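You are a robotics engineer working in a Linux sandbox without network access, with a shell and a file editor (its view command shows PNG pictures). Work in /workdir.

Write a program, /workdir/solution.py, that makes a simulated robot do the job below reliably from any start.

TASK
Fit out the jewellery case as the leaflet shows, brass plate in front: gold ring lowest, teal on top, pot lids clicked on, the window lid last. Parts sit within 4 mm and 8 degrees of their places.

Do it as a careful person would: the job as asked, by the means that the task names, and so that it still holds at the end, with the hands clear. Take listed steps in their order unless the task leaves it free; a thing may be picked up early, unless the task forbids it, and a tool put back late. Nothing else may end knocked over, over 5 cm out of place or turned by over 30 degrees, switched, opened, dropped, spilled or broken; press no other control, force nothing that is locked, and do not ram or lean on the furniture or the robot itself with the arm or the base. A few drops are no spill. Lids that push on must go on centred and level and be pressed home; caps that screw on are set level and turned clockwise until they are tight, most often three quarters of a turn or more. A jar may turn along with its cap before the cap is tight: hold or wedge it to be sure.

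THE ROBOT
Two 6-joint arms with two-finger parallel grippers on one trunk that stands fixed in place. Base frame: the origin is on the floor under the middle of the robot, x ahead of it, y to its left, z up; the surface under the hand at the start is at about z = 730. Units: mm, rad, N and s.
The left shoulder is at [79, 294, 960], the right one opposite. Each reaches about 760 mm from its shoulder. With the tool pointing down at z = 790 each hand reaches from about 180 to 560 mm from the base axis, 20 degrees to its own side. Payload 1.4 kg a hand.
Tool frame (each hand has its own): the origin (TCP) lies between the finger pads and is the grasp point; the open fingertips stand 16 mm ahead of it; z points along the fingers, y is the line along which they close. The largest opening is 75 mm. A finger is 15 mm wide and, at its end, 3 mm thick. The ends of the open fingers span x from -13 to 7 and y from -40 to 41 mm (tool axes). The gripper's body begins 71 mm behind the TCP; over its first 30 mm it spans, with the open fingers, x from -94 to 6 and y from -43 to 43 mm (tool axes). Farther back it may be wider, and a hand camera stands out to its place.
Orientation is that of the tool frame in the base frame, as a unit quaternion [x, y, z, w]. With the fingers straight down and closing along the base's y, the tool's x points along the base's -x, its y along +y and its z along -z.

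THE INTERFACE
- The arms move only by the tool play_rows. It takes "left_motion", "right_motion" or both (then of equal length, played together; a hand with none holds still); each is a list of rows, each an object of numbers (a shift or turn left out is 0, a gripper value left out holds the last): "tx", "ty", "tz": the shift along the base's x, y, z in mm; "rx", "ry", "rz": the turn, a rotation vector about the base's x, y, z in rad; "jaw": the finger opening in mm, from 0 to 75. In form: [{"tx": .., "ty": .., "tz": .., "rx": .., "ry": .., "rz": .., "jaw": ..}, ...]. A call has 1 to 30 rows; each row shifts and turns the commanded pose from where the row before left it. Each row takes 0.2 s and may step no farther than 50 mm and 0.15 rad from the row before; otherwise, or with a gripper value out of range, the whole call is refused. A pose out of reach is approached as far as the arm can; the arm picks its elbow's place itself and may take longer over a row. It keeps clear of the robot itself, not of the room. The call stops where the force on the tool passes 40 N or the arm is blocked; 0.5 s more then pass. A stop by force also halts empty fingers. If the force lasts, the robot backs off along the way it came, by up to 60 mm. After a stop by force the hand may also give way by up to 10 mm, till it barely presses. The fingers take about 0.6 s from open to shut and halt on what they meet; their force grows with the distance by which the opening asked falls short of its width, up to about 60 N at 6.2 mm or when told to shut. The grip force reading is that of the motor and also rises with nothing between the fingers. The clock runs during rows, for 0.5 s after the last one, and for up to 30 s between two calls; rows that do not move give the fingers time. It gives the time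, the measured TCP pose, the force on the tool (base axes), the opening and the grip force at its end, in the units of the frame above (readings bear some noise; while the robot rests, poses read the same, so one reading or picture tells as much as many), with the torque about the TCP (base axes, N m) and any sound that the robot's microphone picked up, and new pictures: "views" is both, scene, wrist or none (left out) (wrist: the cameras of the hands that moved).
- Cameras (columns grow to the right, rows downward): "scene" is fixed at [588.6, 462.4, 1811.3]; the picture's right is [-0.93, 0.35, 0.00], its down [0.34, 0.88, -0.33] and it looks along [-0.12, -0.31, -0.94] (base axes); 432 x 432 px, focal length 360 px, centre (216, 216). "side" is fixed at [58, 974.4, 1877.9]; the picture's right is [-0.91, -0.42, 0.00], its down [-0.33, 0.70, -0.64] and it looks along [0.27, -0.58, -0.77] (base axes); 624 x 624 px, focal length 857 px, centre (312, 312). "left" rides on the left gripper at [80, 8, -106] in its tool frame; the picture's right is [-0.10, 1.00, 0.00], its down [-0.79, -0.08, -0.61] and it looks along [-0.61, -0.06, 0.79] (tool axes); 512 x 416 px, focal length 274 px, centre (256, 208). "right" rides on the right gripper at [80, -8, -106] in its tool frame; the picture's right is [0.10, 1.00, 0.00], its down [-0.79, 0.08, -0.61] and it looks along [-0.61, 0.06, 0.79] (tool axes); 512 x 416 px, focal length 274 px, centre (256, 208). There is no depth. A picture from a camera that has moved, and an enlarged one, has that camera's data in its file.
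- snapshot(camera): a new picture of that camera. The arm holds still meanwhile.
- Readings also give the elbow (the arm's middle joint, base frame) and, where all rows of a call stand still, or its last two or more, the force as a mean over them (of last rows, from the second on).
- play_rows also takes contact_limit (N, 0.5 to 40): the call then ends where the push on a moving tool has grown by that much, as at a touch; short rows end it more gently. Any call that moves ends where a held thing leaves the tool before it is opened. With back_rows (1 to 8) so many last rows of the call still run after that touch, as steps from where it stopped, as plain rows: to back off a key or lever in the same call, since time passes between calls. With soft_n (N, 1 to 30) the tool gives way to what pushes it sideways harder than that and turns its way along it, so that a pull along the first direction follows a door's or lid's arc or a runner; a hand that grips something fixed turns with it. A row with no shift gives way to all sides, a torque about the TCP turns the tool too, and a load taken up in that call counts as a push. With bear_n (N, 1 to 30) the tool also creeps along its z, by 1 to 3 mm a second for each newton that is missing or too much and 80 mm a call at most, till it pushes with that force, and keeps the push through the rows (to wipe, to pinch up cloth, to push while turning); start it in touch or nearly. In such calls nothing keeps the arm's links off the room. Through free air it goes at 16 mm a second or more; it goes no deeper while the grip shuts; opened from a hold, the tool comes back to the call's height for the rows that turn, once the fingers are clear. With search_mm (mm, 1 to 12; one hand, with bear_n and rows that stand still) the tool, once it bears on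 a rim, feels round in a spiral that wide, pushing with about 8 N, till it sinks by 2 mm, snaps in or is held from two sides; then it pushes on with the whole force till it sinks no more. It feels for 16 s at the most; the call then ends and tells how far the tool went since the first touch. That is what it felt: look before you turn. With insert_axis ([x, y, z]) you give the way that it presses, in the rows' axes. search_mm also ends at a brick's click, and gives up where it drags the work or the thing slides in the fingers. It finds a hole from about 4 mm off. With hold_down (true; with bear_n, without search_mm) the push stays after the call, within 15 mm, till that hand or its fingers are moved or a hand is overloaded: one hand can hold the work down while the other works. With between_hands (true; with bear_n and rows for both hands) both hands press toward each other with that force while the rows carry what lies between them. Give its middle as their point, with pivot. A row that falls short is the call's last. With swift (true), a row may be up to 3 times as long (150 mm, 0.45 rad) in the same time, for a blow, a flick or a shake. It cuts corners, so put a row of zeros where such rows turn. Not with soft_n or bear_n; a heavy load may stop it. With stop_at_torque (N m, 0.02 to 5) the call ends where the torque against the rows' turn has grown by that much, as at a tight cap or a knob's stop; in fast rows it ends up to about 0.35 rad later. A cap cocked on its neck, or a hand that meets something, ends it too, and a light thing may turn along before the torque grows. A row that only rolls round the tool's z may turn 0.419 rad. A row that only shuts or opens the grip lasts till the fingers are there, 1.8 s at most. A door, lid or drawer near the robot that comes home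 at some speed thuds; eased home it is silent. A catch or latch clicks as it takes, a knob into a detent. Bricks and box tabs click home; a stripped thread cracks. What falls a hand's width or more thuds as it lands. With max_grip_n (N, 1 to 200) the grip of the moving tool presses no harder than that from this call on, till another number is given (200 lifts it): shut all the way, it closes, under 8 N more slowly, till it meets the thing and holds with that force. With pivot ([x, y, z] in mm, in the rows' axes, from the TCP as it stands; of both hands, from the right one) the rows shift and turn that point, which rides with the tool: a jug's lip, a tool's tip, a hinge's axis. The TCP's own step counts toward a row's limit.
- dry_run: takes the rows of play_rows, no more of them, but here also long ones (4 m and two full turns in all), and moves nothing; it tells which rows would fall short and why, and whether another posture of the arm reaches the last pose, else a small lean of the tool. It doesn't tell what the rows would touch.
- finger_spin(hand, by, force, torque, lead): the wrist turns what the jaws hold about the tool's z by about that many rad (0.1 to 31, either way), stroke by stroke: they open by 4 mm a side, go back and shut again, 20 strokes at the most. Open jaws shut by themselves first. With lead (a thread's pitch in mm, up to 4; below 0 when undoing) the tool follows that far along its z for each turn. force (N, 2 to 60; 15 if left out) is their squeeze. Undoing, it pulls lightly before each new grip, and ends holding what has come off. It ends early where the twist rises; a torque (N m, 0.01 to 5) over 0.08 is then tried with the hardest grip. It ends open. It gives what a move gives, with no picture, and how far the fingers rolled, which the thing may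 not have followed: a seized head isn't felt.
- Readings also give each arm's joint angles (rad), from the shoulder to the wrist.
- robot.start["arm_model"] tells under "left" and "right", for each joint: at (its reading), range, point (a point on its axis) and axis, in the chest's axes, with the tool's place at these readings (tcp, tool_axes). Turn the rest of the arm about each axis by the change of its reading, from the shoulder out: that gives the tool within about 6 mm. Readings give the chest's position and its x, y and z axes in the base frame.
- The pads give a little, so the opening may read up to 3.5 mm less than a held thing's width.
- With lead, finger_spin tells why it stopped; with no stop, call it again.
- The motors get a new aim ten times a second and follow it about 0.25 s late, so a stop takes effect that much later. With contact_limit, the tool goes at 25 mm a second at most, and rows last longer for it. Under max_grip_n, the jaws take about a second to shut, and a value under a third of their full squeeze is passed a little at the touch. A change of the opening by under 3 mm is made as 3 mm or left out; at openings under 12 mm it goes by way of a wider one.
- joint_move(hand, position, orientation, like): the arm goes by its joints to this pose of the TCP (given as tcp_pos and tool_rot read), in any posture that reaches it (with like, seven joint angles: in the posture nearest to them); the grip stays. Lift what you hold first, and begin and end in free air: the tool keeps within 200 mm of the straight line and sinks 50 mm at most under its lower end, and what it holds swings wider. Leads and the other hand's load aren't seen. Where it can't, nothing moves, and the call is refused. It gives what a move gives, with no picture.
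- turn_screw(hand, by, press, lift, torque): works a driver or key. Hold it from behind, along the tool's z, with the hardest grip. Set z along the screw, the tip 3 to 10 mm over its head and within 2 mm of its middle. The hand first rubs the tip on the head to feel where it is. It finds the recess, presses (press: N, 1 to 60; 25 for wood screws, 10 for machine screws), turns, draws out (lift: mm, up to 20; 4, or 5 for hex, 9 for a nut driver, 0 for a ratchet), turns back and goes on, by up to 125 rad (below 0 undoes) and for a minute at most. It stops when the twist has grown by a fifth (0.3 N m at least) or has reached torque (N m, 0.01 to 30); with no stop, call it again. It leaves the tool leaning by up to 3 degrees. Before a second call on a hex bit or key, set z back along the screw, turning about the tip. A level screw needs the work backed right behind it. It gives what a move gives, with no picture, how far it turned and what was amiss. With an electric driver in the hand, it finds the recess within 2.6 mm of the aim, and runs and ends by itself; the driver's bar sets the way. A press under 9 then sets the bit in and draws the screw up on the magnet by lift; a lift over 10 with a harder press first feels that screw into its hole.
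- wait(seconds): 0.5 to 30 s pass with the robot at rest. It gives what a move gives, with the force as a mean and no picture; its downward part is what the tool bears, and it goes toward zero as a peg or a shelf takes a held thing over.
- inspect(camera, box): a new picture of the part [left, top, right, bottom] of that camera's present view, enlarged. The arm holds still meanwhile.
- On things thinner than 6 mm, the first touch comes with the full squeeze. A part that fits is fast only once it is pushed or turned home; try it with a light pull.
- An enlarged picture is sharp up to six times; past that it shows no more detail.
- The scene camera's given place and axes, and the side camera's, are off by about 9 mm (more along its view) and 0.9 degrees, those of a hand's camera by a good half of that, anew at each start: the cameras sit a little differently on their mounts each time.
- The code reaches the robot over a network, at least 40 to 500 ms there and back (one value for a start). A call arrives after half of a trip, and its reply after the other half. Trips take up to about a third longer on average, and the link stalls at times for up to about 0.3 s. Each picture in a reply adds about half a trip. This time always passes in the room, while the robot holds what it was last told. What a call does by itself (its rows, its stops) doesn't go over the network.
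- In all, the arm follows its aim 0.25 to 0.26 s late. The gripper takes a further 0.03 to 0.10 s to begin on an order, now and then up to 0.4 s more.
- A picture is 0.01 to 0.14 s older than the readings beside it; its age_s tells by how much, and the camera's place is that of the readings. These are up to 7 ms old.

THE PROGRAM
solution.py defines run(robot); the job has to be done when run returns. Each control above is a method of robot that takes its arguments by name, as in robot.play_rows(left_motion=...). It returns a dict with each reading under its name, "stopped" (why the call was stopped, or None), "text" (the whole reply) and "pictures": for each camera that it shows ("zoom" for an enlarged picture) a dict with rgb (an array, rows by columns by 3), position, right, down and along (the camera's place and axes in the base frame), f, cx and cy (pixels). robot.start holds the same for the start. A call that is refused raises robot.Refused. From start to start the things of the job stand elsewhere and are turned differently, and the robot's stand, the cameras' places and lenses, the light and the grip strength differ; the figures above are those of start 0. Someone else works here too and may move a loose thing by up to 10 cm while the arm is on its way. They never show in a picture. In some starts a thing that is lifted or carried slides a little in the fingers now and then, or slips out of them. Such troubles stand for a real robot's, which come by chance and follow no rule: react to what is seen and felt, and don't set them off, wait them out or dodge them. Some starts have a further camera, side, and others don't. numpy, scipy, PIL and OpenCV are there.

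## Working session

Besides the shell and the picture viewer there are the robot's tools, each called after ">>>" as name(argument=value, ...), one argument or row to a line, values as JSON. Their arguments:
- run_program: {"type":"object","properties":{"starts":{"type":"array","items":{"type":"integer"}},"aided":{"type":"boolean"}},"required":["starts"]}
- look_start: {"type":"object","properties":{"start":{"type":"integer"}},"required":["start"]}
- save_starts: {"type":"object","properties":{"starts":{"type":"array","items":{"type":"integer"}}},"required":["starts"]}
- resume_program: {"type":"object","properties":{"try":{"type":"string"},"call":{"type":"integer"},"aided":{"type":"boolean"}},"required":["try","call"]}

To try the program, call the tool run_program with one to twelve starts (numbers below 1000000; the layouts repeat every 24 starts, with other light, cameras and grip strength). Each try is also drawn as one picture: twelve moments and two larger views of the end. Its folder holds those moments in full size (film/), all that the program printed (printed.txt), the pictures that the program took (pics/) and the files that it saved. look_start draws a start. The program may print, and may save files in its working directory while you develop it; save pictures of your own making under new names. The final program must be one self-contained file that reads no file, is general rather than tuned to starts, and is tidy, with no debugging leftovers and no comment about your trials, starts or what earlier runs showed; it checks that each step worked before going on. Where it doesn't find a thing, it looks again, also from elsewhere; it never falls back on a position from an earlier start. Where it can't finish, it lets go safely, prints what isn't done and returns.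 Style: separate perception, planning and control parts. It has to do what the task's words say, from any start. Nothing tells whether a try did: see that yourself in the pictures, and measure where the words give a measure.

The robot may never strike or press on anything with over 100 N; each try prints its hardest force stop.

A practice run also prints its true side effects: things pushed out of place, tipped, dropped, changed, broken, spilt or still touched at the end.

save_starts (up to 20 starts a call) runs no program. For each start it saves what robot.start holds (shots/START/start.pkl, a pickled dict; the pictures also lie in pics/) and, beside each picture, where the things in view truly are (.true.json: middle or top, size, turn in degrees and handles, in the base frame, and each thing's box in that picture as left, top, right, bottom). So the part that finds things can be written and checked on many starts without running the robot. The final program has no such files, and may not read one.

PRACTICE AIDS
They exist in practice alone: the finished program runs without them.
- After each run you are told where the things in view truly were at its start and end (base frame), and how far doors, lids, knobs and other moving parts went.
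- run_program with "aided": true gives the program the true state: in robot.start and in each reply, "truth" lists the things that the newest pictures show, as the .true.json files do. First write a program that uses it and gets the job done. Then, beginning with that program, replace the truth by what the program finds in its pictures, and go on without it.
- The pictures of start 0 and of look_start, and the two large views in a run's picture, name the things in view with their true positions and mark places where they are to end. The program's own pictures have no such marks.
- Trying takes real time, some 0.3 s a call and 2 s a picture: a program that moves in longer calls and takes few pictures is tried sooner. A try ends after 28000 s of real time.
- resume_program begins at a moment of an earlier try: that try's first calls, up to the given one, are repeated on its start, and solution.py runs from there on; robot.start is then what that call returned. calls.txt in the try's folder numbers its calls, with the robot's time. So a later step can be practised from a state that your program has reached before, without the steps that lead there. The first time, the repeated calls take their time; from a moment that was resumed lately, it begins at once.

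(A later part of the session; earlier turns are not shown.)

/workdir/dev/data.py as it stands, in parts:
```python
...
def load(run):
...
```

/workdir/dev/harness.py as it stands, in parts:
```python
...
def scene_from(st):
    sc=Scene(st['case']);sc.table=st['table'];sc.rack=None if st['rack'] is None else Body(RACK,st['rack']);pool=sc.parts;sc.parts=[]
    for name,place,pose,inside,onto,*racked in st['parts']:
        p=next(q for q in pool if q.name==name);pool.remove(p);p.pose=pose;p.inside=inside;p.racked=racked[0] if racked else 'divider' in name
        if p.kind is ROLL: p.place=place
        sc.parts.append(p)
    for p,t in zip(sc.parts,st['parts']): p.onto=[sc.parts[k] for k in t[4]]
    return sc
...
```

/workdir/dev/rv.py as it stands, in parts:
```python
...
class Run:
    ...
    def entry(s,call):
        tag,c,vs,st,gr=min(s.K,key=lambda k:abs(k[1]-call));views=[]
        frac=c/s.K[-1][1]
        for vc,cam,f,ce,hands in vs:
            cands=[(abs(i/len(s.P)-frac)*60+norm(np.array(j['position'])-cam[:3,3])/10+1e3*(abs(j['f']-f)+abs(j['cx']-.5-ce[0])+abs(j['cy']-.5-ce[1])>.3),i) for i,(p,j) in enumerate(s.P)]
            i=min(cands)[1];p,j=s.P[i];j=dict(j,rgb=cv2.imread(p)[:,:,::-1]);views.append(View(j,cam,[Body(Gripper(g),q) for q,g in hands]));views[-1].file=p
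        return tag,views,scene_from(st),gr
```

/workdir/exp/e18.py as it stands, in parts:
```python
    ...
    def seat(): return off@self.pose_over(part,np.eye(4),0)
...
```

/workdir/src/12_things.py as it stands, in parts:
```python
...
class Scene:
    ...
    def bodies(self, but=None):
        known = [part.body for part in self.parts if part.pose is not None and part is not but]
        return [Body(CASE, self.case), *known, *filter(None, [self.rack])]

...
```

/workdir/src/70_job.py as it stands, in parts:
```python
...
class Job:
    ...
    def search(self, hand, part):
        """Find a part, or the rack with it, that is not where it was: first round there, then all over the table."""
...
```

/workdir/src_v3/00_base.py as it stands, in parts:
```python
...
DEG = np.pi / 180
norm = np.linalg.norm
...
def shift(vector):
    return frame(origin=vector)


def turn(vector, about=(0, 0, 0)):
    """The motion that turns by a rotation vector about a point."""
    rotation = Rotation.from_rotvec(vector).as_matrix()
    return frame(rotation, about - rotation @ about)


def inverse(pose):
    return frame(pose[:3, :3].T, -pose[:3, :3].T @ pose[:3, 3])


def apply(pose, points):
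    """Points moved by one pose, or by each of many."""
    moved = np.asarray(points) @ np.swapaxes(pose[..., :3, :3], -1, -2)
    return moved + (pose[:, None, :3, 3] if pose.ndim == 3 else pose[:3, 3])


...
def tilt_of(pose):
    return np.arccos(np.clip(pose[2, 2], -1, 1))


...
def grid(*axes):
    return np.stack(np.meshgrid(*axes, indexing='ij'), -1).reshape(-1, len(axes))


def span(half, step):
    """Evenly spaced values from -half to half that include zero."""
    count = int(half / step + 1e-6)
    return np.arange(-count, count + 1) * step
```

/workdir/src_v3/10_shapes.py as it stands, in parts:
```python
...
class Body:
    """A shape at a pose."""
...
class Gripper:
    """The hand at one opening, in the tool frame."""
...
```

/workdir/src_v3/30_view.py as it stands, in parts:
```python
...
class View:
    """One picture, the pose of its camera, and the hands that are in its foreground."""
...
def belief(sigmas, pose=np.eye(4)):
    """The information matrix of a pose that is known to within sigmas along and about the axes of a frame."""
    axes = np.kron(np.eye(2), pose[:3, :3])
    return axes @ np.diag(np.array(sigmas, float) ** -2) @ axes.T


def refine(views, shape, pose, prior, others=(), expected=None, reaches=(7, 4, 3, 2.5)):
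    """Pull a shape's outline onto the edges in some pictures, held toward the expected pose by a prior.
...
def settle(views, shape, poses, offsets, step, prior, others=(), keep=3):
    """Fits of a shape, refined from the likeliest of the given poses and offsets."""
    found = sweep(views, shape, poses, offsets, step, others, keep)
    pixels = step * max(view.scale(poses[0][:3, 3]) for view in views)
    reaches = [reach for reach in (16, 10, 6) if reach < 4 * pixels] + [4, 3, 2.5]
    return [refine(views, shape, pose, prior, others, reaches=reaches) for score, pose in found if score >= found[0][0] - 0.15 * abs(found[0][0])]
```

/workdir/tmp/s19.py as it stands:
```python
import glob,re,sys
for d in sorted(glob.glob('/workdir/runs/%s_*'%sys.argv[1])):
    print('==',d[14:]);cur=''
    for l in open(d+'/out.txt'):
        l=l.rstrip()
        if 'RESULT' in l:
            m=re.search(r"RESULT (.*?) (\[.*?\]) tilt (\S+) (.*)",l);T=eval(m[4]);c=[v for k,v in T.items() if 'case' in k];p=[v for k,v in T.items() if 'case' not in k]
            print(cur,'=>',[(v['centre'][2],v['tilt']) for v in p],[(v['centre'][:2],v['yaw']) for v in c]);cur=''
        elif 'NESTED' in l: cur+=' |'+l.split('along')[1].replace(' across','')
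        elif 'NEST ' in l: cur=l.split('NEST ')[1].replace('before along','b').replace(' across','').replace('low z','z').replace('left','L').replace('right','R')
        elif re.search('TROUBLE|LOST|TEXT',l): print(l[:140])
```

```bash
cd /workdir; python3 tmp/s19.py 037
```

```text
== 037_start107
green pot L dir 22 b -3.4 1.1 z -0.6 | 0.4 -0.6 => [(758.0, 0)] [([436.0, 227.0], -90.0)]
red pot L dir 10 b -3.1 -0.0 z -0.5 | 0.8 1.4 => [(758.0, 0)] [([436.0, 227.0], -90.0)]
white pot L dir -39 b -3.7 -1.3 z -0.2 | 0.8 -0.7 => [(758.0, 0)] [([436.0, 227.0], -90.0)]
ring post L dir 7 b -2.5 0.7 z -0.7 | 1.3 0.3 => [(764.0, 0)] [([436.0, 227.0], -90.0)]
green pot L dir -157 b -4.8 -0.2 z 0.3 | 0.9 0.0 => [(758.0, 0)] [([436.0, 227.0], -90.0)]
red pot L dir 9 b -4.5 -0.3 z -0.4 | 0.8 -0.1 => [(758.0, 0)] [([436.0, 227.0], -90.0)]
white pot L dir 179 b -2.4 -0.8 z 0.9 | 0.4 0.3 => [(758.0, 0)] [([436.0, 227.0], -90.0)]
ring post L dir -165 b -0.0 0.5 z -0.8 | -0.0 0.6 | 0.0 0.5 => [(764.0, 0)] [([436.0, 227.0], -90.0)]
green pot L dir -160 b -2.8 -1.5 z 0.3 | 0.7 -0.0 => [(758.0, 0)] [([435.0, 227.0], -90.0)]
red pot L dir 12 b -1.3 1.6 z -0.5 | 1.0 -0.2 => [(758.0, 0)] [([435.0, 227.0], -90.0)]
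white pot L dir 177 b -4.9 -0.3 z -0.2 | 0.1 0.3 => [(758.0, 0)] [([435.0, 227.0], -90.0)]
== 037_start109
green pot L dir 25 b -1.0 -1.7 z -0.1 | 0.9 -0.6 => [(758.0, 0)] [([593.0, 123.0], -88.0)]
red pot R dir -137 b -2.7 -1.6 z -0.1 | 0.9 0.2 => [(758.0, 0)] [([593.0, 123.0], -88.0)]
white pot L dir 13 b -2.7 -0.9 z 0.1 | 0.6 -0.2 => [(758.0, 0)] [([593.0, 123.0], -89.0)]
ring post L dir -149 b -0.4 -0.7 z 0.7 | 0.1 -0.1 => [(764.0, 0)] [([593.0, 123.0], -88.0)]
green pot L dir 95 b -2.6 -1.8 z -1.1 | 1.4 -2.0 => [(758.0, 0)] [([593.0, 123.0], -89.0)]
red pot L dir 77 b -0.9 0.5 z 2.3 | 1.3 -1.0 => [(758.0, 0)] [([593.0, 123.0], -89.0)]
white pot L dir -91 b -3.5 -0.2 z -0.4 | 0.8 0.1 => [(758.0, 0)] [([593.0, 123.0], -88.0)]
ring post L dir 86 b -1.5 0.5 z -0.9 | 1.1 -0.9 => [(764.0, 0)] [([593.0, 123.0], -88.0)]
green pot L dir 36 b -3.0 1.4 z 0.5 | -1.1 0.6 | -1.0 0.5 | -0.4 -0.2 => [(758.0, 0)] [([593.0, 123.0], -88.0)]
red pot L dir 85 b -1.1 -2.2 z -0.9 | 1.0 -1.7 => [(758.0, 0)] [([593.0, 123.0], -88.0)]
== 037_start113
green pot R dir 160 b -4.2 -2.7 z 0.4 | -2.7 -2.6 | -1.8 -2.2 | -1.0 -1.9 => [(762.0, 10)] [([591.0, 86.0], -92.0)]
red pot R dir -130 b -2.8 1.7 z 0.8 | -0.2 0.3 | 0.1 0.3 => [(758.0, 0)] [([590.0, 85.0], -92.0)]
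white pot L dir -123 b -2.5 -0.8 z 0.5 | 0.5 0.0 => [(758.0, 0)] [([590.0, 85.0], -92.0)]
ring post L dir -160 b -3.7 -1.5 z -0.7 | -0.2 -0.3 | -0.1 0.2 | 0.0 0.2 => [(764.0, 0)] [([589.0, 85.0], -92.0)]
green pot L dir 66 b -0.5 -2.1 z -0.8 | 0.3 -2.1 => [(758.0, 0)] [([589.0, 85.0], -92.0)]
red pot L dir 26 b -2.4 0.8 z -0.6 | -0.6 0.6 | -0.6 0.6 | -0.6 0.5 => [(760.0, 7)] [([590.0, 85.0], -92.0)]
white pot L dir -131 b -2.0 -1.0 z 0.2 | -0.4 0.6 | -1.1 1.4 | -1.0 1.3 => [(758.0, 0)] [([587.0, 83.0], -91.0)]
ring post L dir -116 b -3.5 0.0 z -0.6 | 1.0 1.2 => [(764.0, 0)] [([587.0, 83.0], -91.0)]
green pot L dir 25 b -4.3 -0.2 z -0.4 | 1.3 -0.3 => [(758.0, 0)] [([587.0, 83.0], -91.0)]
red pot L dir 25 b -1.5 0.7 z -0.1 | -0.7 0.5 | -1.0 0.5 | -1.4 0.4 => [(758.0, 0)] [([588.0, 84.0], -91.0)]
== 037_start115
green pot L dir 31 b -4.9 0.3 z -0.2 | -0.0 0.5 | 0.2 0.1 => [(758.0, 0)] [([604.0, 118.0], -90.0)]
red pot L dir -158 b -5.0 0.3 z -0.0 | 0.2 1.7 => [(758.0, 0)] [([604.0, 118.0], -90.0)]
white pot L dir 9 b -1.3 -1.0 z -0.1 | 0.5 -0.1 => [(758.0, 0)] [([604.0, 118.0], -90.0)]
ring post L dir -159 b -1.9 1.4 z 0.3 | -1.4 0.9 | -2.1 1.3 | -2.0 1.3 => [(764.0, 0)] [([602.0, 118.0], -90.0)]
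green pot L dir 81 b -3.1 -0.9 z -1.3 | 1.0 -3.2 => [(758.0, 0)] [([602.0, 118.0], -90.0)]
red pot L dir 25 b -4.4 -0.9 z -0.7 | 0.1 -0.9 => [(758.0, 0)] [([602.0, 118.0], -90.0)]
white pot L dir -130 b -3.6 1.8 z -0.1 | 0.2 0.2 => [(758.0, 0)] [([601.0, 118.0], -90.0)]
ring post L dir -117 b -1.1 3.2 z -1.1 | 0.8 2.8 => [(764.0, 0)] [([601.0, 118.0], -90.0)]
green pot L dir 32 b -2.9 0.2 z -0.7 | 2.7 -1.5 => [(758.0, 0)] [([601.0, 118.0], -90.0)]
red pot L dir 24 b 3.2 -2.1 z 3.3 | 22.7 4.2 => [(762.0, 0)] [([601.0, 118.0], -90.0)]
== 037_start116
green pot L dir 32 b -2.8 1.7 z 0.4 | 1.0 -0.2 => [(758.0, 0)] [([544.0, 180.0], -90.0)]
red pot R dir -93 b -2.4 0.4 z 0.3 | 0.9 2.1 => [(758.0, 0)] [([544.0, 180.0], -90.0)]
white pot L dir 8 b -0.4 2.1 z -0.4 | 1.3 1.2 => [(758.0, 0)] [([544.0, 180.0], -90.0)]
ring post L dir -173 b -1.2 1.3 z -0.0 | 0.1 1.0 => [(764.0, 0)] [([544.0, 180.0], -90.0)]
green pot L dir -158 b -2.2 0.9 z -0.3 | 0.3 0.4 => [(758.0, 0)] [([544.0, 180.0], -90.0)]
red pot L dir -163 b -1.8 0.3 z -0.1 | 0.5 0.5 => [(758.0, 0)] [([544.0, 180.0], -90.0)]
white pot L dir -176 b -3.3 0.5 z 0.4 | 0.5 -0.2 => [(758.0, 0)] [([544.0, 180.0], -90.0)]
ring post L dir -130 b -1.5 -1.3 z 0.1 | 1.0 0.7 => [(764.0, 0)] [([544.0, 180.0], -90.0)]
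green pot L dir -159 b -1.2 0.9 z -0.4 | 0.4 0.5 => [(758.0, 0)] [([544.0, 180.0], -90.0)]
== 037_start118
green pot L dir 35 b -0.8 -1.0 z -1.0 | 2.1 -1.5 => [(758.0, 0)] [([593.0, 125.0], -89.0)]
red pot R dir -132 b -0.5 -0.7 z -0.1 | 0.3 -0.1 => [(758.0, 0)] [([593.0, 125.0], -89.0)]
white pot L dir -168 b -2.4 0.5 z -0.4 | 0.5 0.2 => [(758.0, 0)] [([593.0, 125.0], -89.0)]
ring post L dir -166 b -4.2 -0.6 z -0.7 | -1.8 -0.5 | 0.1 0.4 => [(764.0, 0)] [([593.0, 125.0], -89.0)]
green pot L dir 75 b -1.4 -0.4 z -0.8 | 1.0 -1.6 => [(758.0, 0)] [([593.0, 125.0], -89.0)]
red pot L dir 80 b -2.1 2.2 z 0.7 | 1.7 -0.7 => [(758.0, 0)] [([593.0, 125.0], -89.0)]
white pot L dir -47 b -4.7 -1.6 z 0.3 | 0.6 -0.4 => [(758.0, 0)] [([593.0, 125.0], -89.0)]
ring post L dir -125 b -4.1 -0.3 z -1.0 | -3.0 0.4 | -2.8 1.0 | -2.9 0.9 => [(764.0, 0)] [([591.0, 124.0], -90.0)]
green pot L dir 86 b -2.9 1.2 z -0.5 | 0.9 -0.5 => [(758.0, 0)] [([591.0, 124.0], -90.0)]
```

```bash
cd /workdir; cat dev/rv.py dev/exe.py; grep -n "red pot" runs/037_start115/out.txt | tail -8 | cut -c1-200; awk -F'|' '$1>=530 && $1<=575' runs/037_start115/out.txt | cut -c1-150
```

```text
"""helpers to replay kept views"""
exec(open('/workdir/dev/lib.py').read())
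_src=open('/workdir/dev/harness.py').read()
exec(_src[_src.index('def scene_from'):_src.index('def light')])
class Run:
    def __init__(s,name):
        s.d=glob.glob(f'/workdir/runs/{name}*')[0];s.K=pickle.load(open(s.d+'/kept.pkl','rb'))
        s.P=[(f[:-5]+'.png',json.load(open(f))) for f in sorted(glob.glob(s.d+'/pics/*.json'),key=lambda f:(int(f.split('/')[-1].split('_')[0]),f)) if '/000_' not in f]
    def entry(s,call):
        tag,c,vs,st,gr=min(s.K,key=lambda k:abs(k[1]-call));views=[]
        frac=c/s.K[-1][1]
        for vc,cam,f,ce,hands in vs:
            cands=[(abs(i/len(s.P)-frac)*60+norm(np.array(j['position'])-cam[:3,3])/10+1e3*(abs(j['f']-f)+abs(j['cx']-.5-ce[0])+abs(j['cy']-.5-ce[1])>.3),i) for i,(p,j) in enumerate(s.P)]
            i=min(cands)[1];p,j=s.P[i];j=dict(j,rgb=cv2.imread(p)[:,:,::-1]);views.append(View(j,cam,[Body(Gripper(g),q) for q,g in hands]));views[-1].file=p
        return tag,views,scene_from(st),gr
exec(open('/workdir/dev/rv.py').read())
EX=pickle.load(open('/workdir/tmp/exs.pkl','rb'))
def mkview(e):
    f,cam,foc,ce,hands=e['view']
    return View(dict(rgb=cv2.imread(f)[:,:,::-1],f=foc,cx=ce[0]+.5,cy=ce[1]+.5),cam,[Body(Gripper(g),q) for q,g in hands])
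def cases(word):
    prev=None
    for e in EX:
        if word not in e['name']: continue
        sc=scene_from(e['state']);views=[mkview(e)]
        if prev and prev['run']==e['run'] and prev['idx']==e['idx'] and e['call']-prev['call']<=5 and not prev.get('second'):
            v=mkview(prev);v.move(sc.case@inverse(prev['state']['case']));views.insert(0,v);e['second']=True
        prev=e
        yield e,sc,sc.parts[e['idx']],views
def midstep(part,pose,sc):
    goal=nearest_twin(part.kind,sc.case@part.place,pose);m=(part.shape.bounds[0]+part.shape.bounds[1])/2
    return np.r_[apply(pose,m)-apply(goal,m),difference(pose,goal)[3:]/DEG]
339:344| RESULT red pot [-0.0  0.2 -0.7] tilt 0.6 {'walnut jewellery case': {'centre': [602.0, 118.0, 764.0], 'yaw': -90.0, 'tilt': 0, 'foot_top_z': [736.0, 792.0]}, 'red earring pot': {'centre': [563
468:497|  plan red pot L w44 o64 s29/18 h0 t12 c0.6
493:529|   GATE red pot 50 try 0 to 6.1: 2.1 7.6 [-6.9  1.4  2.1 36.7 58.4 -7.7]
501:536|   GATE red pot 3 try 0 to -1.0: 2.6 6.2 [  4.7  -0.9   2.6  -8.8 -32.8   2.1]
502:536| NEST red pot left dir 24 before along 3.2 across -2.1 low z 3.3
508:547|  examine red pot left 76 255 [21.9  6.8  2.7 -0.2 -0.3  0.0] 5.75
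510:549|  examine red pot left 20 520 [ 14.7   9.8  14.4   2.1   2.3   0.0] 5.73
511:549| RESULT red pot [ 14.7   9.8  14.4] tilt 3.5 {'walnut jewellery case': {'centre': [601.0, 118.0, 764.0], 'yaw': -90.0, 'tilt': 0, 'foot_top_z': [736.0, 792.0]}, 'red earring pot': {'centre': [
531|    trim 1 [-0.1 -0.2  0.7  0.8  0.5  0.8]
532|    sink 1.6 [ 0.3 -0.7 -1.6  0.6  4.1  4.4] -0.6
533|    sink 1.8 [-1.3  1.2 -1.8  9.8  9.2 -5.3] -1.3
534|    sink -0.3 [-0.8  0.2  0.3  6.8 11.8  5.3] -1.1
536|   case 66 1170 [-3.1  0.4 -5.0  2.1 15.4 -0.9]
536|   load 72 254 [-0.8 -0.1  0.8 -0.3 -5.8  0.3] gap 43.1
536|   GATE red pot 3 try 0 to -1.0: 2.6 6.2 [  4.7  -0.9   2.6  -8.8 -32.8   2.1]
536| NEST red pot left dir 24 before along 3.2 across -2.1 low z 3.3
538|   pushed 3.2 [-8.1  2.0  1.0]
541|   case 65 1160 [ 0.9 -1.2  1.7 -1.7 -4.5 -0.9]
541|   load 68 321 [ 0.2 -0.1 -0.3  2.3  9.9 -2.3] gap 43.1
541|   NESTED along 22.7 across 4.2
547|   case 65 1604 [-1.2  1.2 -1.1  6.3 10.2 -0.4]
547|  examine red pot left 76 255 [21.9  6.8  2.7 -0.2 -0.3  0.0] 5.75
549|   case 66 1170 [ 2.9 -1.7  1.2  3.4 -2.1  2.1]
549|  examine red pot left 20 520 [ 14.7   9.8  14.4   2.1   2.3   0.0] 5.73
549| RESULT red pot [ 14.7   9.8  14.4] tilt 3.5 {'walnut jewellery case': {'centre': [601.0, 118.0, 764.0], 'yaw': -90.0, 'tilt': 0, 'foot_top_z': [7
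549|  plan white pot L w44 o54 s30/23 h0 t12 c3.5
553|   case 66 541 [-1.6  2.3 -1.4 -2.9 -2.0  1.0]
558|    trim 4 [ 1.2 -0.0  1.5 -9.1 -5.0 -0.7]
559|    sink 4.5 [  0.5   0.2   2.4 -10.6  -5.8   4.1] 2.5
560|    sink 0.6 [ 0.7  0.3 -0.6 -8.7 -7.6 -0.1] 2.7
561|   gap 42.6 of 44 25.9
565|   case 59 1536 [-0.1 -0.2  0.5  0.2 -0.8  2.1]
565|   load 68 333 [ -1.4  -0.4  -0.2  13.3  -2.5 -13.6] gap 42.6
565|   line up [ -1.2   0.3 -15.5  17.5   1.3  -2.5]
569|    trim 2 [ -0.0   0.2   2.5 -23.1   8.0  -8.8]
571|   case 60 1484 [-0.9  0.8 -0.7  0.1  2.6 -2.2]
571|   load 71 330 [-0.0 -0.1 -0.0  2.8 -1.6 -2.8] gap 42.6
571|   line up [ -0.6   1.2   0.9 -16.9   9.9   4.1]
574|    trim 2 [-0.0  0.1 -2.7  7.0  9.2 -5.3]
575|    sink 44.7 [-3.2  0.6 -2.3  6.4 20.2 21.9] -0.2
```

```bash
cd /workdir; cat src/30_view.py
```

```text
# ============================================================================ perception

Outline = namedtuple('Outline', 'points pixels normals index')
Fit = namedtuple('Fit', 'pose support count information')

OPPONENT = np.array([[0.33, 0.34, 0.33], [0.8, -0.8, 0], [0.35, 0.35, -0.7]], np.float32)

# Hue in degrees, how far it may be off, and the ranges of saturation and of brightness.
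COLOURS = {'pink': (-27, 17, (0.22, 0.85), (0.15, 2)), 'blue': (226, 20, (0.36, 2), (0.1, 2)),
           'red': (0, 12, (0.38, 2), (0.08, 2)), 'green': (150, 26, (0.3, 2), (0.08, 2)),
           'gold': (42, 20, (0.3, 2), (0.05, 2)), 'teal': (188, 20, (0.3, 2), (0.1, 2)),
           'white': (0, 999, (-1, 0.22), (0.45, 2)), 'silver': (0, 999, (-1, 0.27), (-1, 2)),
           'black': (0, 999, (-1, 0.4), (-1, 0.52)), 'pine': (41, 22, (0.15, 2), (0.2, 2)),
           'walnut': (13, 16, (0.22, 2), (0.08, 2))}


def _edge_weight(contrast):
    return contrast ** 2 / (contrast ** 2 + 0.05 ** 2)


def _percent(shares):
    return np.round(100 * shares).astype(np.int8)


class View:
    """One picture, the pose of its camera, and the hands that are in its foreground."""

    def __init__(self, picture, camera, hands=()):
        self.rgb, self.camera, self.hands = picture['rgb'], camera, list(hands)
        self.focal, self.centre = picture['f'], np.array([picture['cx'], picture['cy']]) - 0.5
        self.size = np.array(self.rgb.shape[1::-1])
        self.channels = self.rgb.astype(np.float32) @ OPPONENT.T
        self._edge_maps, self._colour_maps = {}, {}

    def project(self, points):
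        local = apply(inverse(self.camera), points)
        return self.focal * local[..., :2] / np.maximum(local[..., 2:], 1.0) + self.centre

    def sees(self, points, others=(), border=5):
        """Which points are in the picture and not hidden by the hands or other bodies."""
        pixels = self.project(points)
        seen = ((pixels > border) & (pixels < self.size - border - 1)).all(-1)
        for body in [*others, *self.hands]:
            seen[seen] = ~body.hides(points[seen], self.camera[:3, 3])
        return seen

    def move(self, motion):
        """Correct the place of the camera and of the hands."""
        self.camera, self.hands = motion @ self.camera, [Body(hand.shape, motion @ hand.pose) for hand in self.hands]

    def scale(self, points):
        """Pixels to the mm at these points."""
        return self.focal / norm(points - self.camera[:3, 3], axis=-1)

    def likeness(self, colour, points):
        """How well the picture matches a named colour at each point, from 0 to 1."""
        if colour not in self._colour_maps:
            hue, *levels = cv2.split(cv2.cvtColor(self.rgb.astype(np.float32) / 255, cv2.COLOR_RGB2HSV))
            middle, spread, *ranges = COLOURS[colour]
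            match = np.exp(-(wrap(hue - middle, 360) / spread) ** 4)
            for level, (low, high) in zip(levels, ranges):
                match *= np.clip(np.minimum(level - low, high - level) / 0.12 + 0.5, 0, 1)
            self._colour_maps[colour] = np.pad(_percent(match[1:-1, 1:-1]), 1)
        column, row = np.moveaxis(self.project(points).round().clip(0, self.size - 1).astype(int), -1, 0)
        return self._colour_maps[colour][row, column] / 100

    def outline(self, shape, pose, others=(), spacing=4.0):
        """Evenly spread points on the edges that a shape would show at a pose."""
        spine, along, radius = apply(pose, shape.ridges[:, :3]), shape.ridges[:, 3:6] @ pose[:3, :3].T, shape.ridges[:, 6:]
        index = np.r_[np.arange(len(spine)), np.flatnonzero(radius)]
        sign = np.where(np.arange(len(index)) < len(spine), 1, -1)[:, None]
        spine, along, radius = spine[index], along[index], radius[index]
        sight = self.camera[:3, 3] - spine
        across = np.cross(sight, along)
        sine = np.minimum(radius / (norm(across, axis=1, keepdims=True) + 1e-9), 1)
        points = spine + radius * (sign * unit(across) * np.sqrt(1 - sine ** 2) + np.cross(along, unit(across)) * sine)
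        pixels = self.project(points)
        heading = unit(self.project(points + 0.1 * along) - pixels)
        cells = pixels // spacing @ [4, 4000] + np.arctan2(heading[:, 1], heading[:, 0]) % np.pi // 0.8
        keep = np.flatnonzero(norm(across, axis=1) > 0.2 * norm(sight, axis=1))
        keep = keep[self.sees(points[keep], [Body(shape, pose), *others])]
        keep = keep[np.unique(cells[keep], return_index=True)[1]]
        return Outline(points[keep], pixels[keep], heading[keep, ::-1] * [-1, 1], index[keep])

    def edges_near(self, pixels, normals, reach):
        """The four clearest edges on a line through each pixel: their offsets and weights."""
        steps = np.arange(-reach - 3, reach + 3.01, 0.5)
        profile = 0
        for aside in (-1.5, 0, 1.5):
            at = (pixels + aside * normals[:, ::-1] * [-1, 1])[:, None] + steps[:, None] * normals[:, None]
            profile += cv2.remap(self.channels, at.astype(np.float32), None, cv2.INTER_CUBIC,
                                 borderMode=cv2.BORDER_REPLICATE) / 3
        slope = 2 * norm(gaussian_filter1d(profile, 1.2, axis=1, order=1), axis=2)
        contrast = slope / (gaussian_filter1d(profile[..., 0], 3, axis=1) + 25)
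        peaks = np.zeros(slope.shape, bool)
        peaks[:, 5:-5] = (slope[:, 5:-5] >= slope[:, 4:-6]) & (slope[:, 5:-5] > slope[:, 6:-4])
        contrast *= peaks & (contrast > 0.015)
        row, best = np.arange(len(slope))[:, None], np.argsort(-contrast, axis=1)[:, :4].clip(1, len(steps) - 2)
        before, top, after = (slope[row, best + k] for k in (-1, 0, 1))
        fraction = ((before - after) / np.minimum(before - 2 * top + after, -1e-6)).clip(-1, 1)
        return steps[best] + fraction / 4, _edge_weight(contrast[row, best])

    def sensitivity(self, points, normals, pivot):
        """How far outline points move along their normals when the body is nudged about a pivot."""
        local = apply(inverse(self.camera), points)
        depth = local[:, 2:]
        pull = np.c_[normals, -np.sum(normals * local[:, :2], axis=1, keepdims=True) / depth] * self.focal / depth
        pull = pull @ self.camera[:3, :3].T
        return np.c_[pull, np.cross(points - pivot, pull)]

    def edge_maps(self, blur):
        """For eight directions, how clearly an edge faces that way at each pixel, in percent."""
        if blur not in self._edge_maps:
            smooth = cv2.GaussianBlur(self.channels, (0, 0), blur)
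            dx, dy = cv2.Sobel(smooth, -1, 1, 0) / 8, cv2.Sobel(smooth, -1, 0, 1) / 8
            xx, xy, yy = (np.einsum('ijk,ijk->ij', a, b) for a, b in ((dx, dx), (dx, dy), (dy, dy)))
            angles = np.arange(8, dtype=np.float32)[:, None, None] * np.pi / 4
            slopes = np.sqrt(np.abs((xx + yy) / 2 + (xx - yy) / 2 * np.cos(angles) + xy * np.sin(angles)))
            clear = np.tanh((slopes - np.roll(slopes, 4, axis=0)) * blur / (smooth[..., 0] + 25) / 0.07)
            clear[:, [0, -1]] = clear[:, :, [0, -1]] = 0
            self._edge_maps[blur] = _percent(np.maximum(clear, -0.3))
        return self._edge_maps[blur]

    def match(self, outline, offsets, blur):
        """How well the outline lies on edges when it is shifted by each of the offsets."""
        points = apply(inverse(self.camera), outline.points).astype(np.float32)
        moves = (offsets @ self.camera[:3, :3]).astype(np.float32)
        scale = np.float32(self.focal) / np.maximum(points[:, 2] + moves[:, 2:], 1)
        column, row = (np.clip((points[:, k] + moves[:, k, None]) * scale + np.float32(self.centre[k] + 0.5),
                               0, int(self.size[k] - 1)).astype(np.int32) for k in (0, 1))
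        direction = (np.arctan2(outline.normals[:, 1], outline.normals[:, 0]) * 8 / np.pi).round().astype(int) % 8
        return self.edge_maps(blur)[direction, row, column].sum(1) / 100


def belief(sigmas, pose=np.eye(4)):
    """The information matrix of a pose that is known to within sigmas along and about the axes of a frame."""
    axes = np.kron(np.eye(2), pose[:3, :3])
    return axes @ np.diag(np.array(sigmas, float) ** -2) @ axes.T


def refine(views, shape, pose, prior, others=(), expected=None, reaches=(7, 4, 3, 2.5)):
    """Pull a shape's outline onto the edges in some pictures, held toward the expected pose by a prior.

    The reaches tell how many pixels away an edge is sought in each round.
    """
    expected = pose if expected is None else expected
    for reach in reaches:
        outlines = [(view, view.outline(shape, pose, others)) for view in views]
        pieces = [(*view.edges_near(outline.pixels, outline.normals, reach), view.sensitivity(outline.points, outline.normals, pose[:3, 3]))
                  for view, outline in outlines if len(outline.points) >= 8]
        if not pieces:
            return Fit(pose, 0.0, 0, np.zeros((6, 6)))
        offsets, weights, rows = map(np.vstack, zip(*pieces))
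        sigma, step, back = reach / 2 - 0.55, np.zeros(6), difference(expected, pose)
        for _ in range(8):
            agreement = weights * np.exp(-0.5 * ((offsets - (rows @ step)[:, None]) / sigma) ** 2)
            share = agreement / (agreement.sum(1, keepdims=True) + 0.15)
            information = rows.T @ (rows * share.sum(1, keepdims=True)) / (2 * sigma) ** 2
            step = np.linalg.solve(information + prior, rows.T @ (share * offsets).sum(1) / (2 * sigma) ** 2 + prior @ back)
        pose = nudged(pose, step)
    return Fit(pose, agreement.max(1).mean(), len(rows), information)


def sweep(views, shape, poses, offsets, step, others=(), keep=3):
    """The best few distinct combinations of the given poses and of offsets that are a step apart, with their scores."""
    found = []
    for pose in poses:
        outlines = [view.outline(shape, pose, others, spacing=5.0) for view in views]
        scores = sum(view.match(outline, offsets, max(1.5, round(0.9 * step * view.scale(pose[:3, 3])))) for view, outline in zip(views, outlines))
        scores /= sum(len(outline.points) for outline in outlines) + 12
        for _ in range(keep):
            best = scores.argmax()
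            found.append((scores[best], shift(offsets[best]) @ pose))
            scores[norm(offsets - offsets[best], axis=1) < 3 * step] = -1
    return sorted(found, key=lambda item: -item[0])[:keep]


def settle(views, shape, poses, offsets, step, prior, others=(), keep=3):
    """Fits of a shape, refined from the likeliest of the given poses and offsets."""
    found = sweep(views, shape, poses, offsets, step, others, keep)
    pixels = step * max(view.scale(poses[0][:3, 3]) for view in views)
    reaches = [reach for reach in (16, 10, 6) if reach < 4 * pixels] + [4, 3, 2.5]
    return [refine(views, shape, pose, prior, others, reaches=reaches) for score, pose in found if score >= found[0][0] - 0.15 * abs(found[0][0])]
```

```bash
cd /workdir; cat > tmp/seat1.py <<'EOF'
exec(open('/workdir/dev/rv.py').read())
import re
out=[]
for d in sorted(glob.glob('/workdir/runs/03[67]_*')):
    R=Run(d.split('/')[-1])
    for l in open(d+'/out.txt'):
        m=re.search(r"(\d+)\| RESULT (.*?) (\[.*?\]) tilt (\S+) (.*)",l)
        if not m: continue
        T=eval(m[5]);p=[v for k,v in T.items() if 'case' not in k];c=[v for k,v in T.items() if 'case' in k]
        if not p: continue
        call=int(m[1]);ks=[k for k in R.K if k[0]=='examine '+m[2] and call-8<=k[1]<=call]
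        if not ks: continue
        tag,views,sc,gr=R.entry(ks[0][1])
        v=views[-1];k=ks[0]
        out.append(dict(run=d[14:],call=ks[0][1],name=m[2],truth=p[0],case=c[0] if c else None,view=(v.file,*k[2][-1][1:]),wide=(views[0].file,*k[2][0][1:]),state=k[3]))
pickle.dump(out,open('/workdir/tmp/seat.pkl','wb'));print(len(out),sum(e['truth']['tilt']>1 for e in out))
EOF
time python3 tmp/seat1.py
cat > tmp/seat2.py <<'EOF'
exec(open('/workdir/dev/rv.py').read())
E=pickle.load(open('/workdir/tmp/seat.pkl','rb'))
def mk(t):
    f,cam,foc,ce,hands=t
    return View(dict(rgb=cv2.imread(f)[:,:,::-1],f=foc,cx=ce[0]+.5,cy=ce[1]+.5),cam,[Body(Gripper(g),q) for q,g in hands])
rows=[]
for e in E:
    sc=scene_from(e['state']);part=[p for p in sc.parts if p.name==e['name']][0];v=mk(e['view']);others=sc.bodies(but=part);place=sc.case@part.place
    best=None
    poses=[place]+[place@turn(Z*y)@shift(-1.5*Y)@turn(-X*0.12,22*Y) for y in np.arange(6)*np.pi/3]
    fits=[refine([v],part.shape,p,belief([3,3,2,0.12,0.12,0.1]),others,expected=place,reaches=(10,6,4,3,2.5)) for p in poses]
    f=max(fits,key=lambda f:f.support*f.count)
    up=max(settle([v],part.shape,[place],grid(span(3,1),span(3,1),[0]),1,belief([6,6,2,0.005,0.005,0.1]),others),key=lambda f:f.support)
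    P=inverse(place)@f.pose;U=inverse(place)@up.pose
    rows.append((e['truth']['tilt'],e['truth']['centre'][2],e['run'],e['name'],tilt_of(P)/DEG,P[2,3],norm(apply(P,32*Z)[:2]),f.support,up.support,U[:3,3],f.count))
for r in sorted(rows,key=lambda r:(r[3]=='ring post',r[0]>1,r[4])): print('%2d %d %s %-9s tilt %.1f z %.1f top %.1f sup %.2f up %.2f'%r[:9],r[9].round(1),r[10])
EOF
time python3 tmp/seat2.py
```

```text
112 22
 0 758 037_start109 red pot   tilt 0.1 z -0.8 top 0.6 sup 0.83 up 0.84 [-0.4  0.5 -0.9] 216
 0 758 037_start113 red pot   tilt 0.2 z -1.2 top 0.2 sup 0.76 up 0.77 [ 0.1 -0.1 -1.1] 212
 0 758 037_start109 red pot   tilt 0.2 z -0.8 top 0.3 sup 0.81 up 0.81 [-0.2  0.3 -0.8] 220
 0 758 036_start116 white pot tilt 0.2 z -0.2 top 0.5 sup 0.73 up 0.73 [ 0.1 -0.5 -0.2] 209
 0 758 037_start118 red pot   tilt 0.2 z -0.3 top 0.8 sup 0.77 up 0.78 [-0.5 -0.6 -0.3] 223
 0 758 037_start116 red pot   tilt 0.3 z 0.8 top 2.8 sup 0.74 up 0.74 [2.6 1.2 0.8] 261
 0 758 037_start116 red pot   tilt 0.3 z -0.6 top 0.4 sup 0.80 up 0.80 [ 0.2  0.4 -0.7] 200
 0 758 036_start98 white pot tilt 0.3 z 0.2 top 0.7 sup 0.67 up 0.67 [0.2 0.7 0.2] 217
 0 758 037_start115 red pot   tilt 0.4 z -0.7 top 0.5 sup 0.79 up 0.79 [ 0.2 -0.6 -0.9] 220
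 0 758 037_start118 green pot tilt 0.4 z -1.4 top 0.6 sup 0.82 up 0.81 [ 0.5 -0.4 -1.5] 208
 0 758 037_start109 red pot   tilt 0.5 z -0.7 top 0.6 sup 0.77 up 0.75 [-0.3  0.4 -0.8] 215
 0 758 037_start109 green pot tilt 0.5 z -0.6 top 0.4 sup 0.80 up 0.80 [-0.1 -0.4 -0.8] 214
 0 758 037_start115 red pot   tilt 0.5 z -0.8 top 0.4 sup 0.83 up 0.82 [ 0.2  0.2 -0.9] 213
 0 758 037_start116 green pot tilt 0.5 z -0.5 top 0.7 sup 0.80 up 0.79 [ 0.1  0.7 -0.6] 192
 0 758 036_start113 white pot tilt 0.5 z -0.7 top 0.6 sup 0.71 up 0.71 [-0.2  0.5 -0.8] 211
 0 758 037_start118 white pot tilt 0.6 z 0.1 top 0.4 sup 0.78 up 0.76 [0.3 0.2 0.1] 223
 0 758 037_start115 white pot tilt 0.6 z 0.2 top 0.9 sup 0.73 up 0.72 [ 0.3 -0.7  0.2] 239
 0 758 036_start118 red pot   tilt 0.6 z 0.4 top 0.5 sup 0.69 up 0.74 [-0.5  0.2 -0.1] 265
 0 758 037_start115 green pot tilt 0.6 z -0.6 top 0.7 sup 0.76 up 0.80 [ 0.3  0.7 -1.2] 240
 0 758 036_start113 green pot tilt 0.6 z -0.6 top 0.5 sup 0.82 up 0.80 [-0.5  0.2 -0.8] 208
 0 758 037_start109 white pot tilt 0.7 z -0.0 top 0.2 sup 0.65 up 0.63 [-0.1  0.1 -0. ] 224
 0 758 037_start115 white pot tilt 0.8 z -0.3 top 0.6 sup 0.71 up 0.71 [-0.5  0.4 -0.6] 240
 0 758 037_start109 green pot tilt 0.9 z -0.6 top 0.5 sup 0.75 up 0.77 [-0.   0.4 -0.9] 233
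 0 758 036_start98 white pot tilt 0.9 z 0.0 top 0.6 sup 0.74 up 0.75 [ 0.1 -0.6 -0.2] 226
 0 758 036_start118 green pot tilt 0.9 z -2.0 top 0.8 sup 0.84 up 0.79 [ 0.3 -0.7 -2.4] 210
 0 758 037_start118 white pot tilt 1.0 z -0.5 top 0.8 sup 0.77 up 0.80 [-0.5 -0.6 -0.7] 218
 0 758 036_start109 green pot tilt 1.1 z -1.7 top 1.2 sup 0.75 up 0.75 [-1.2 -0.1 -2.2] 215
 0 758 037_start109 white pot tilt 1.1 z -0.0 top 0.7 sup 0.73 up 0.73 [ 0.4 -0.6 -0.4] 228
 0 758 037_start118 green pot tilt 1.1 z 0.0 top 0.5 sup 0.77 up 0.81 [-0.2  0.2 -0.6] 250
 0 758 037_start115 green pot tilt 1.1 z -0.2 top 0.5 sup 0.74 up 0.78 [ 0.4  0.5 -1.2] 240
 0 758 036_start113 green pot tilt 1.1 z 0.2 top 0.2 sup 0.70 up 0.75 [-0.1 -0.  -0.4] 258
 0 758 037_start109 green pot tilt 1.2 z 0.1 top 0.3 sup 0.72 up 0.77 [ 0.   0.2 -0.5] 257
 0 758 037_start118 green pot tilt 1.2 z 0.3 top 1.0 sup 0.75 up 0.82 [ 0.9 -0.5 -0.2] 246
 0 758 037_start118 red pot   tilt 1.2 z -0.1 top 2.7 sup 0.82 up 0.88 [ 2.7 -0.6 -0.6] 236
 0 758 037_start116 white pot tilt 1.3 z -0.1 top 0.4 sup 0.71 up 0.70 [ 0.1  0.3 -0.4] 219
 0 758 036_start109 green pot tilt 1.3 z 0.0 top 0.4 sup 0.69 up 0.76 [ 0.1  0.2 -0.7] 258
 0 758 036_start113 red pot   tilt 1.4 z -0.0 top 0.9 sup 0.69 up 0.75 [ 0.1  0.6 -0.7] 249
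 0 758 037_start113 green pot tilt 1.5 z -0.5 top 0.0 sup 0.71 up 0.81 [ 0.  -0.2 -1.3] 237
 0 758 037_start107 red pot   tilt 1.5 z -0.0 top 0.6 sup 0.67 up 0.62 [-0.   0.5 -0.5] 224
 0 758 036_start113 red pot   tilt 1.5 z 0.5 top 0.4 sup 0.70 up 0.74 [ 0.2  0.2 -0.1] 248
 0 758 037_start113 green pot tilt 1.5 z -0.2 top 0.4 sup 0.72 up 0.79 [-0.1 -0.4 -0.9] 247
 0 758 036_start98 red pot   tilt 1.8 z -0.4 top 0.6 sup 0.75 up 0.76 [ 0.2 -0.5 -0.7] 219
 0 758 037_start113 white pot tilt 1.8 z -0.3 top 0.2 sup 0.64 up 0.69 [ 0.2 -0.2 -1.1] 243
 0 758 037_start113 red pot   tilt 1.8 z 0.4 top 0.3 sup 0.71 up 0.72 [-0.2 -0.  -0.3] 248
 0 758 037_start116 green pot tilt 1.8 z 3.4 top 0.5 sup 0.82 up 0.76 [-0.1  0.1  3.2] 231
 0 758 036_start118 green pot tilt 1.9 z 0.3 top 0.2 sup 0.73 up 0.80 [ 0.1  0.1 -0.7] 246
 0 758 036_start107 white pot tilt 2.0 z -0.0 top 0.7 sup 0.55 up 0.54 [ 0.1  0.7 -0.7] 224
 0 758 037_start115 green pot tilt 2.1 z 1.0 top 0.3 sup 0.65 up 0.80 [ 1.  -0.2 -1. ] 261
 0 758 036_start116 white pot tilt 2.1 z 0.2 top 0.6 sup 0.72 up 0.71 [-0.1  0.5 -0.5] 230
 0 758 037_start107 green pot tilt 2.3 z 0.3 top 0.7 sup 0.70 up 0.69 [ 0.5  0.4 -0. ] 201
 0 758 037_start113 white pot tilt 2.5 z 0.2 top 0.3 sup 0.66 up 0.69 [-0.  -0.3 -0.8] 236
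 0 758 036_start98 green pot tilt 2.5 z -0.2 top 0.5 sup 0.71 up 0.80 [-0.1 -0.3 -1.2] 235
 0 758 036_start107 red pot   tilt 2.7 z -0.1 top 0.8 sup 0.59 up 0.57 [-0.7  0.3 -0.5] 220
 0 758 036_start107 red pot   tilt 2.8 z -0.4 top 1.0 sup 0.59 up 0.54 [-0.5  0.5 -0.8] 215
 0 758 037_start116 green pot tilt 2.9 z 0.4 top 0.4 sup 0.74 up 0.85 [ 0.3 -0.3 -0.9] 243
 0 758 036_start107 white pot tilt 3.1 z -0.1 top 0.4 sup 0.56 up 0.55 [ 0.3  0.3 -0.3] 192
 0 758 036_start116 red pot   tilt 3.3 z -0.4 top 0.4 sup 0.76 up 0.82 [-0.2 -0.3 -0.8] 221
 0 758 036_start98 green pot tilt 3.5 z 0.8 top 0.2 sup 0.68 up 0.80 [ 0.3  0.2 -0.9] 242
 0 758 036_start118 white pot tilt 3.6 z 0.5 top 0.8 sup 0.69 up 0.77 [ 0.7 -0.1 -0.5] 234
 0 758 037_start116 white pot tilt 3.7 z 0.9 top 0.3 sup 0.67 up 0.72 [-0.1  0.  -0.3] 229
 0 758 036_start107 red pot   tilt 3.9 z 0.2 top 0.6 sup 0.60 up 0.58 [ 0.3  0.3 -0.7] 231
 0 758 037_start107 green pot tilt 4.1 z -0.0 top 0.7 sup 0.66 up 0.64 [ 0.1  0.6 -0.9] 206
 0 758 036_start107 green pot tilt 4.2 z -0.2 top 0.6 sup 0.64 up 0.62 [ 0.4 -0.3 -1.1] 219
 0 752 036_start109 white pot tilt 4.4 z 0.7 top 3.5 sup 0.32 up 0.50 [-3.8 -3.8  0.5] 205
 0 758 036_start107 green pot tilt 5.3 z -0.1 top 0.2 sup 0.66 up 0.67 [ 0.2 -0.  -0.7] 199
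 0 758 037_start107 red pot   tilt 5.7 z 0.7 top 0.6 sup 0.62 up 0.61 [ 0.1  0.2 -0.5] 238
 0 758 037_start107 white pot tilt 6.0 z 0.8 top 0.2 sup 0.61 up 0.62 [-0.3 -0.1 -0.2] 200
 0 758 037_start107 green pot tilt 6.4 z 0.5 top 0.9 sup 0.61 up 0.59 [ 0.4  0.7 -0.7] 222
 0 758 037_start107 white pot tilt 6.5 z 0.6 top 0.5 sup 0.58 up 0.59 [-0.2 -0.1 -0.4] 200
 0 758 036_start107 green pot tilt 6.6 z 0.6 top 0.7 sup 0.63 up 0.62 [ 0.2  0.5 -1.2] 227
 0 758 037_start107 red pot   tilt 6.8 z 1.3 top 0.5 sup 0.59 up 0.60 [-0.2  0.   1.6] 227
 0 758 037_start107 white pot tilt 6.8 z 0.5 top 0.5 sup 0.57 up 0.58 [-0.1 -0.2 -0.5] 202
 0 762 037_start115 red pot   tilt 9.5 z 0.7 top 3.9 sup 0.24 up 0.18 [-3.5  1.1  0.5] 262
 8 761 036_start113 green pot tilt 1.3 z 4.5 top 1.7 sup 0.62 up 0.56 [-0.9 -1.3  4.6] 246
 7 761 036_start109 red pot   tilt 3.2 z 5.1 top 2.9 sup 0.61 up 0.52 [-0.7 -1.4  1.2] 259
10 762 036_start109 white pot tilt 4.1 z -0.9 top 3.4 sup 0.26 up 0.33 [-2.9 -3.7  1. ] 192
 6 760 036_start118 red pot   tilt 4.2 z 3.4 top 2.0 sup 0.67 up 0.64 [-1.8  0.6  3.7] 245
 5 760 036_start116 green pot tilt 5.6 z 1.1 top 2.0 sup 0.87 up 0.65 [-0.8  1.9 -1.4] 242
10 762 037_start113 green pot tilt 5.7 z 1.6 top 1.7 sup 0.47 up 0.39 [-0.9  2.3  5.9] 260
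 6 760 036_start98 green pot tilt 6.0 z 1.2 top 1.3 sup 0.82 up 0.62 [-0.8  0.1  1.4] 214
 6 760 036_start118 white pot tilt 6.1 z 2.3 top 1.6 sup 0.80 up 0.46 [-0.9 -1.4  0.6] 245
 6 760 036_start113 red pot   tilt 6.3 z 2.2 top 2.5 sup 0.74 up 0.51 [-1.  -3.6  5.5] 236
 7 760 037_start113 red pot   tilt 6.5 z 1.5 top 1.4 sup 0.74 up 0.38 [ 2.5 -1.  -3.3] 257
 7 760 036_start116 red pot   tilt 6.9 z 2.3 top 1.7 sup 0.75 up 0.39 [ 1.4 -0.6  0. ] 250
 7 761 036_start98 red pot   tilt 6.9 z 2.1 top 1.1 sup 0.75 up 0.57 [-0.8 -0.1 -0.2] 244
 7 761 036_start98 white pot tilt 7.0 z 2.4 top 1.2 sup 0.71 up 0.37 [-0.8 -0.8  0.1] 246
 7 761 036_start113 white pot tilt 7.2 z 1.9 top 0.9 sup 0.69 up 0.49 [-1.1  0.   4.3] 222
 8 761 036_start98 red pot   tilt 8.1 z 2.5 top 0.9 sup 0.73 up 0.48 [-0.3  0.   0.5] 239
 0 764 037_start116 ring post tilt 0.1 z -0.4 top 0.1 sup 0.78 up 0.77 [-0.1 -0.  -0.3] 163
 0 764 037_start113 ring post tilt 0.1 z 0.8 top 0.3 sup 0.70 up 0.70 [-0.3 -0.1  0.7] 206
 0 764 036_start98 ring post tilt 0.2 z -0.4 top 0.7 sup 0.68 up 0.71 [ 0.6 -0.  -0.3] 182
 0 764 036_start109 ring post tilt 0.3 z 0.4 top 0.4 sup 0.72 up 0.72 [0.1 0.4 0.4] 210
 0 764 037_start107 ring post tilt 0.3 z 1.1 top 0.6 sup 0.79 up 0.78 [0.6 0.2 1.1] 123
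 0 764 037_start116 ring post tilt 0.5 z -1.1 top 1.4 sup 0.76 up 0.74 [ 0.6 -1.  -1. ] 163
 0 764 037_start118 ring post tilt 0.6 z -0.2 top 0.5 sup 0.78 up 0.76 [ 0.2 -0.4 -0.7] 209
 0 764 037_start118 ring post tilt 1.3 z 0.4 top 0.8 sup 0.78 up 0.78 [ 0.4 -0.5 -0.7] 207
 0 764 036_start116 ring post tilt 1.5 z 0.7 top 0.7 sup 0.75 up 0.77 [ 0.2 -0.   0.4] 182
 0 764 037_start109 ring post tilt 1.7 z 0.5 top 0.6 sup 0.74 up 0.69 [0.1 0.4 0.2] 211
 0 764 037_start115 ring post tilt 1.8 z 0.4 top 1.5 sup 0.73 up 0.69 [ 0.8 -0.8 -1.2] 205
 0 764 037_start109 ring post tilt 2.0 z 1.0 top 0.4 sup 0.71 up 0.73 [-0.1  0.3 -0.6] 212
 0 764 037_start115 ring post tilt 2.0 z 1.3 top 0.4 sup 0.75 up 0.74 [-0.5 -0.4 -0.2] 213
 0 764 037_start113 ring post tilt 2.1 z 1.4 top 0.3 sup 0.75 up 0.75 [-0.4 -0.2 -0.4] 206
 0 764 036_start98 ring post tilt 2.8 z 0.2 top 1.5 sup 0.66 up 0.73 [ 0.6  0.7 -0.5] 209
 0 764 037_start107 ring post tilt 4.1 z 1.2 top 1.2 sup 0.72 up 0.81 [-0.7  0.   0.7] 147
 0 764 036_start107 ring post tilt 4.4 z 2.0 top 1.7 sup 0.70 up 0.76 [-0.9 -0.2  1.2] 157
 6 766 036_start118 ring post tilt 3.5 z 3.2 top 3.0 sup 0.41 up 0.41 [ 2.5 -1.5  1.8] 203
 7 766 036_start113 ring post tilt 6.4 z 2.4 top 0.5 sup 0.65 up 0.47 [ 3.1 -0.5  2.3] 205
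 7 766 036_start113 ring post tilt 6.6 z 2.0 top 0.3 sup 0.65 up 0.42 [2.4 2.6 0.4] 194
 7 766 036_start116 ring post tilt 6.9 z 1.6 top 0.6 sup 0.77 up 0.61 [ 2.9 -0.4 -1.6] 188
 7 766 036_start118 ring post tilt 7.0 z 0.8 top 1.5 sup 0.79 up 0.61 [ 3.8 -2.9  0.8] 172
 8 767 036_start98 ring post tilt 7.3 z 1.5 top 1.0 sup 0.67 up 0.40 [2.5 2.5 2. ] 210
11 767 036_start107 ring post tilt 8.4 z 2.6 top 2.8 sup 0.39 up 0.36 [-0.8 -0.1  2.7] 183
real	0m3.546s
user	0m3.202s
sys	0m0.134s

real	0m36.408s
user	0m35.643s
sys	0m0.944s
```

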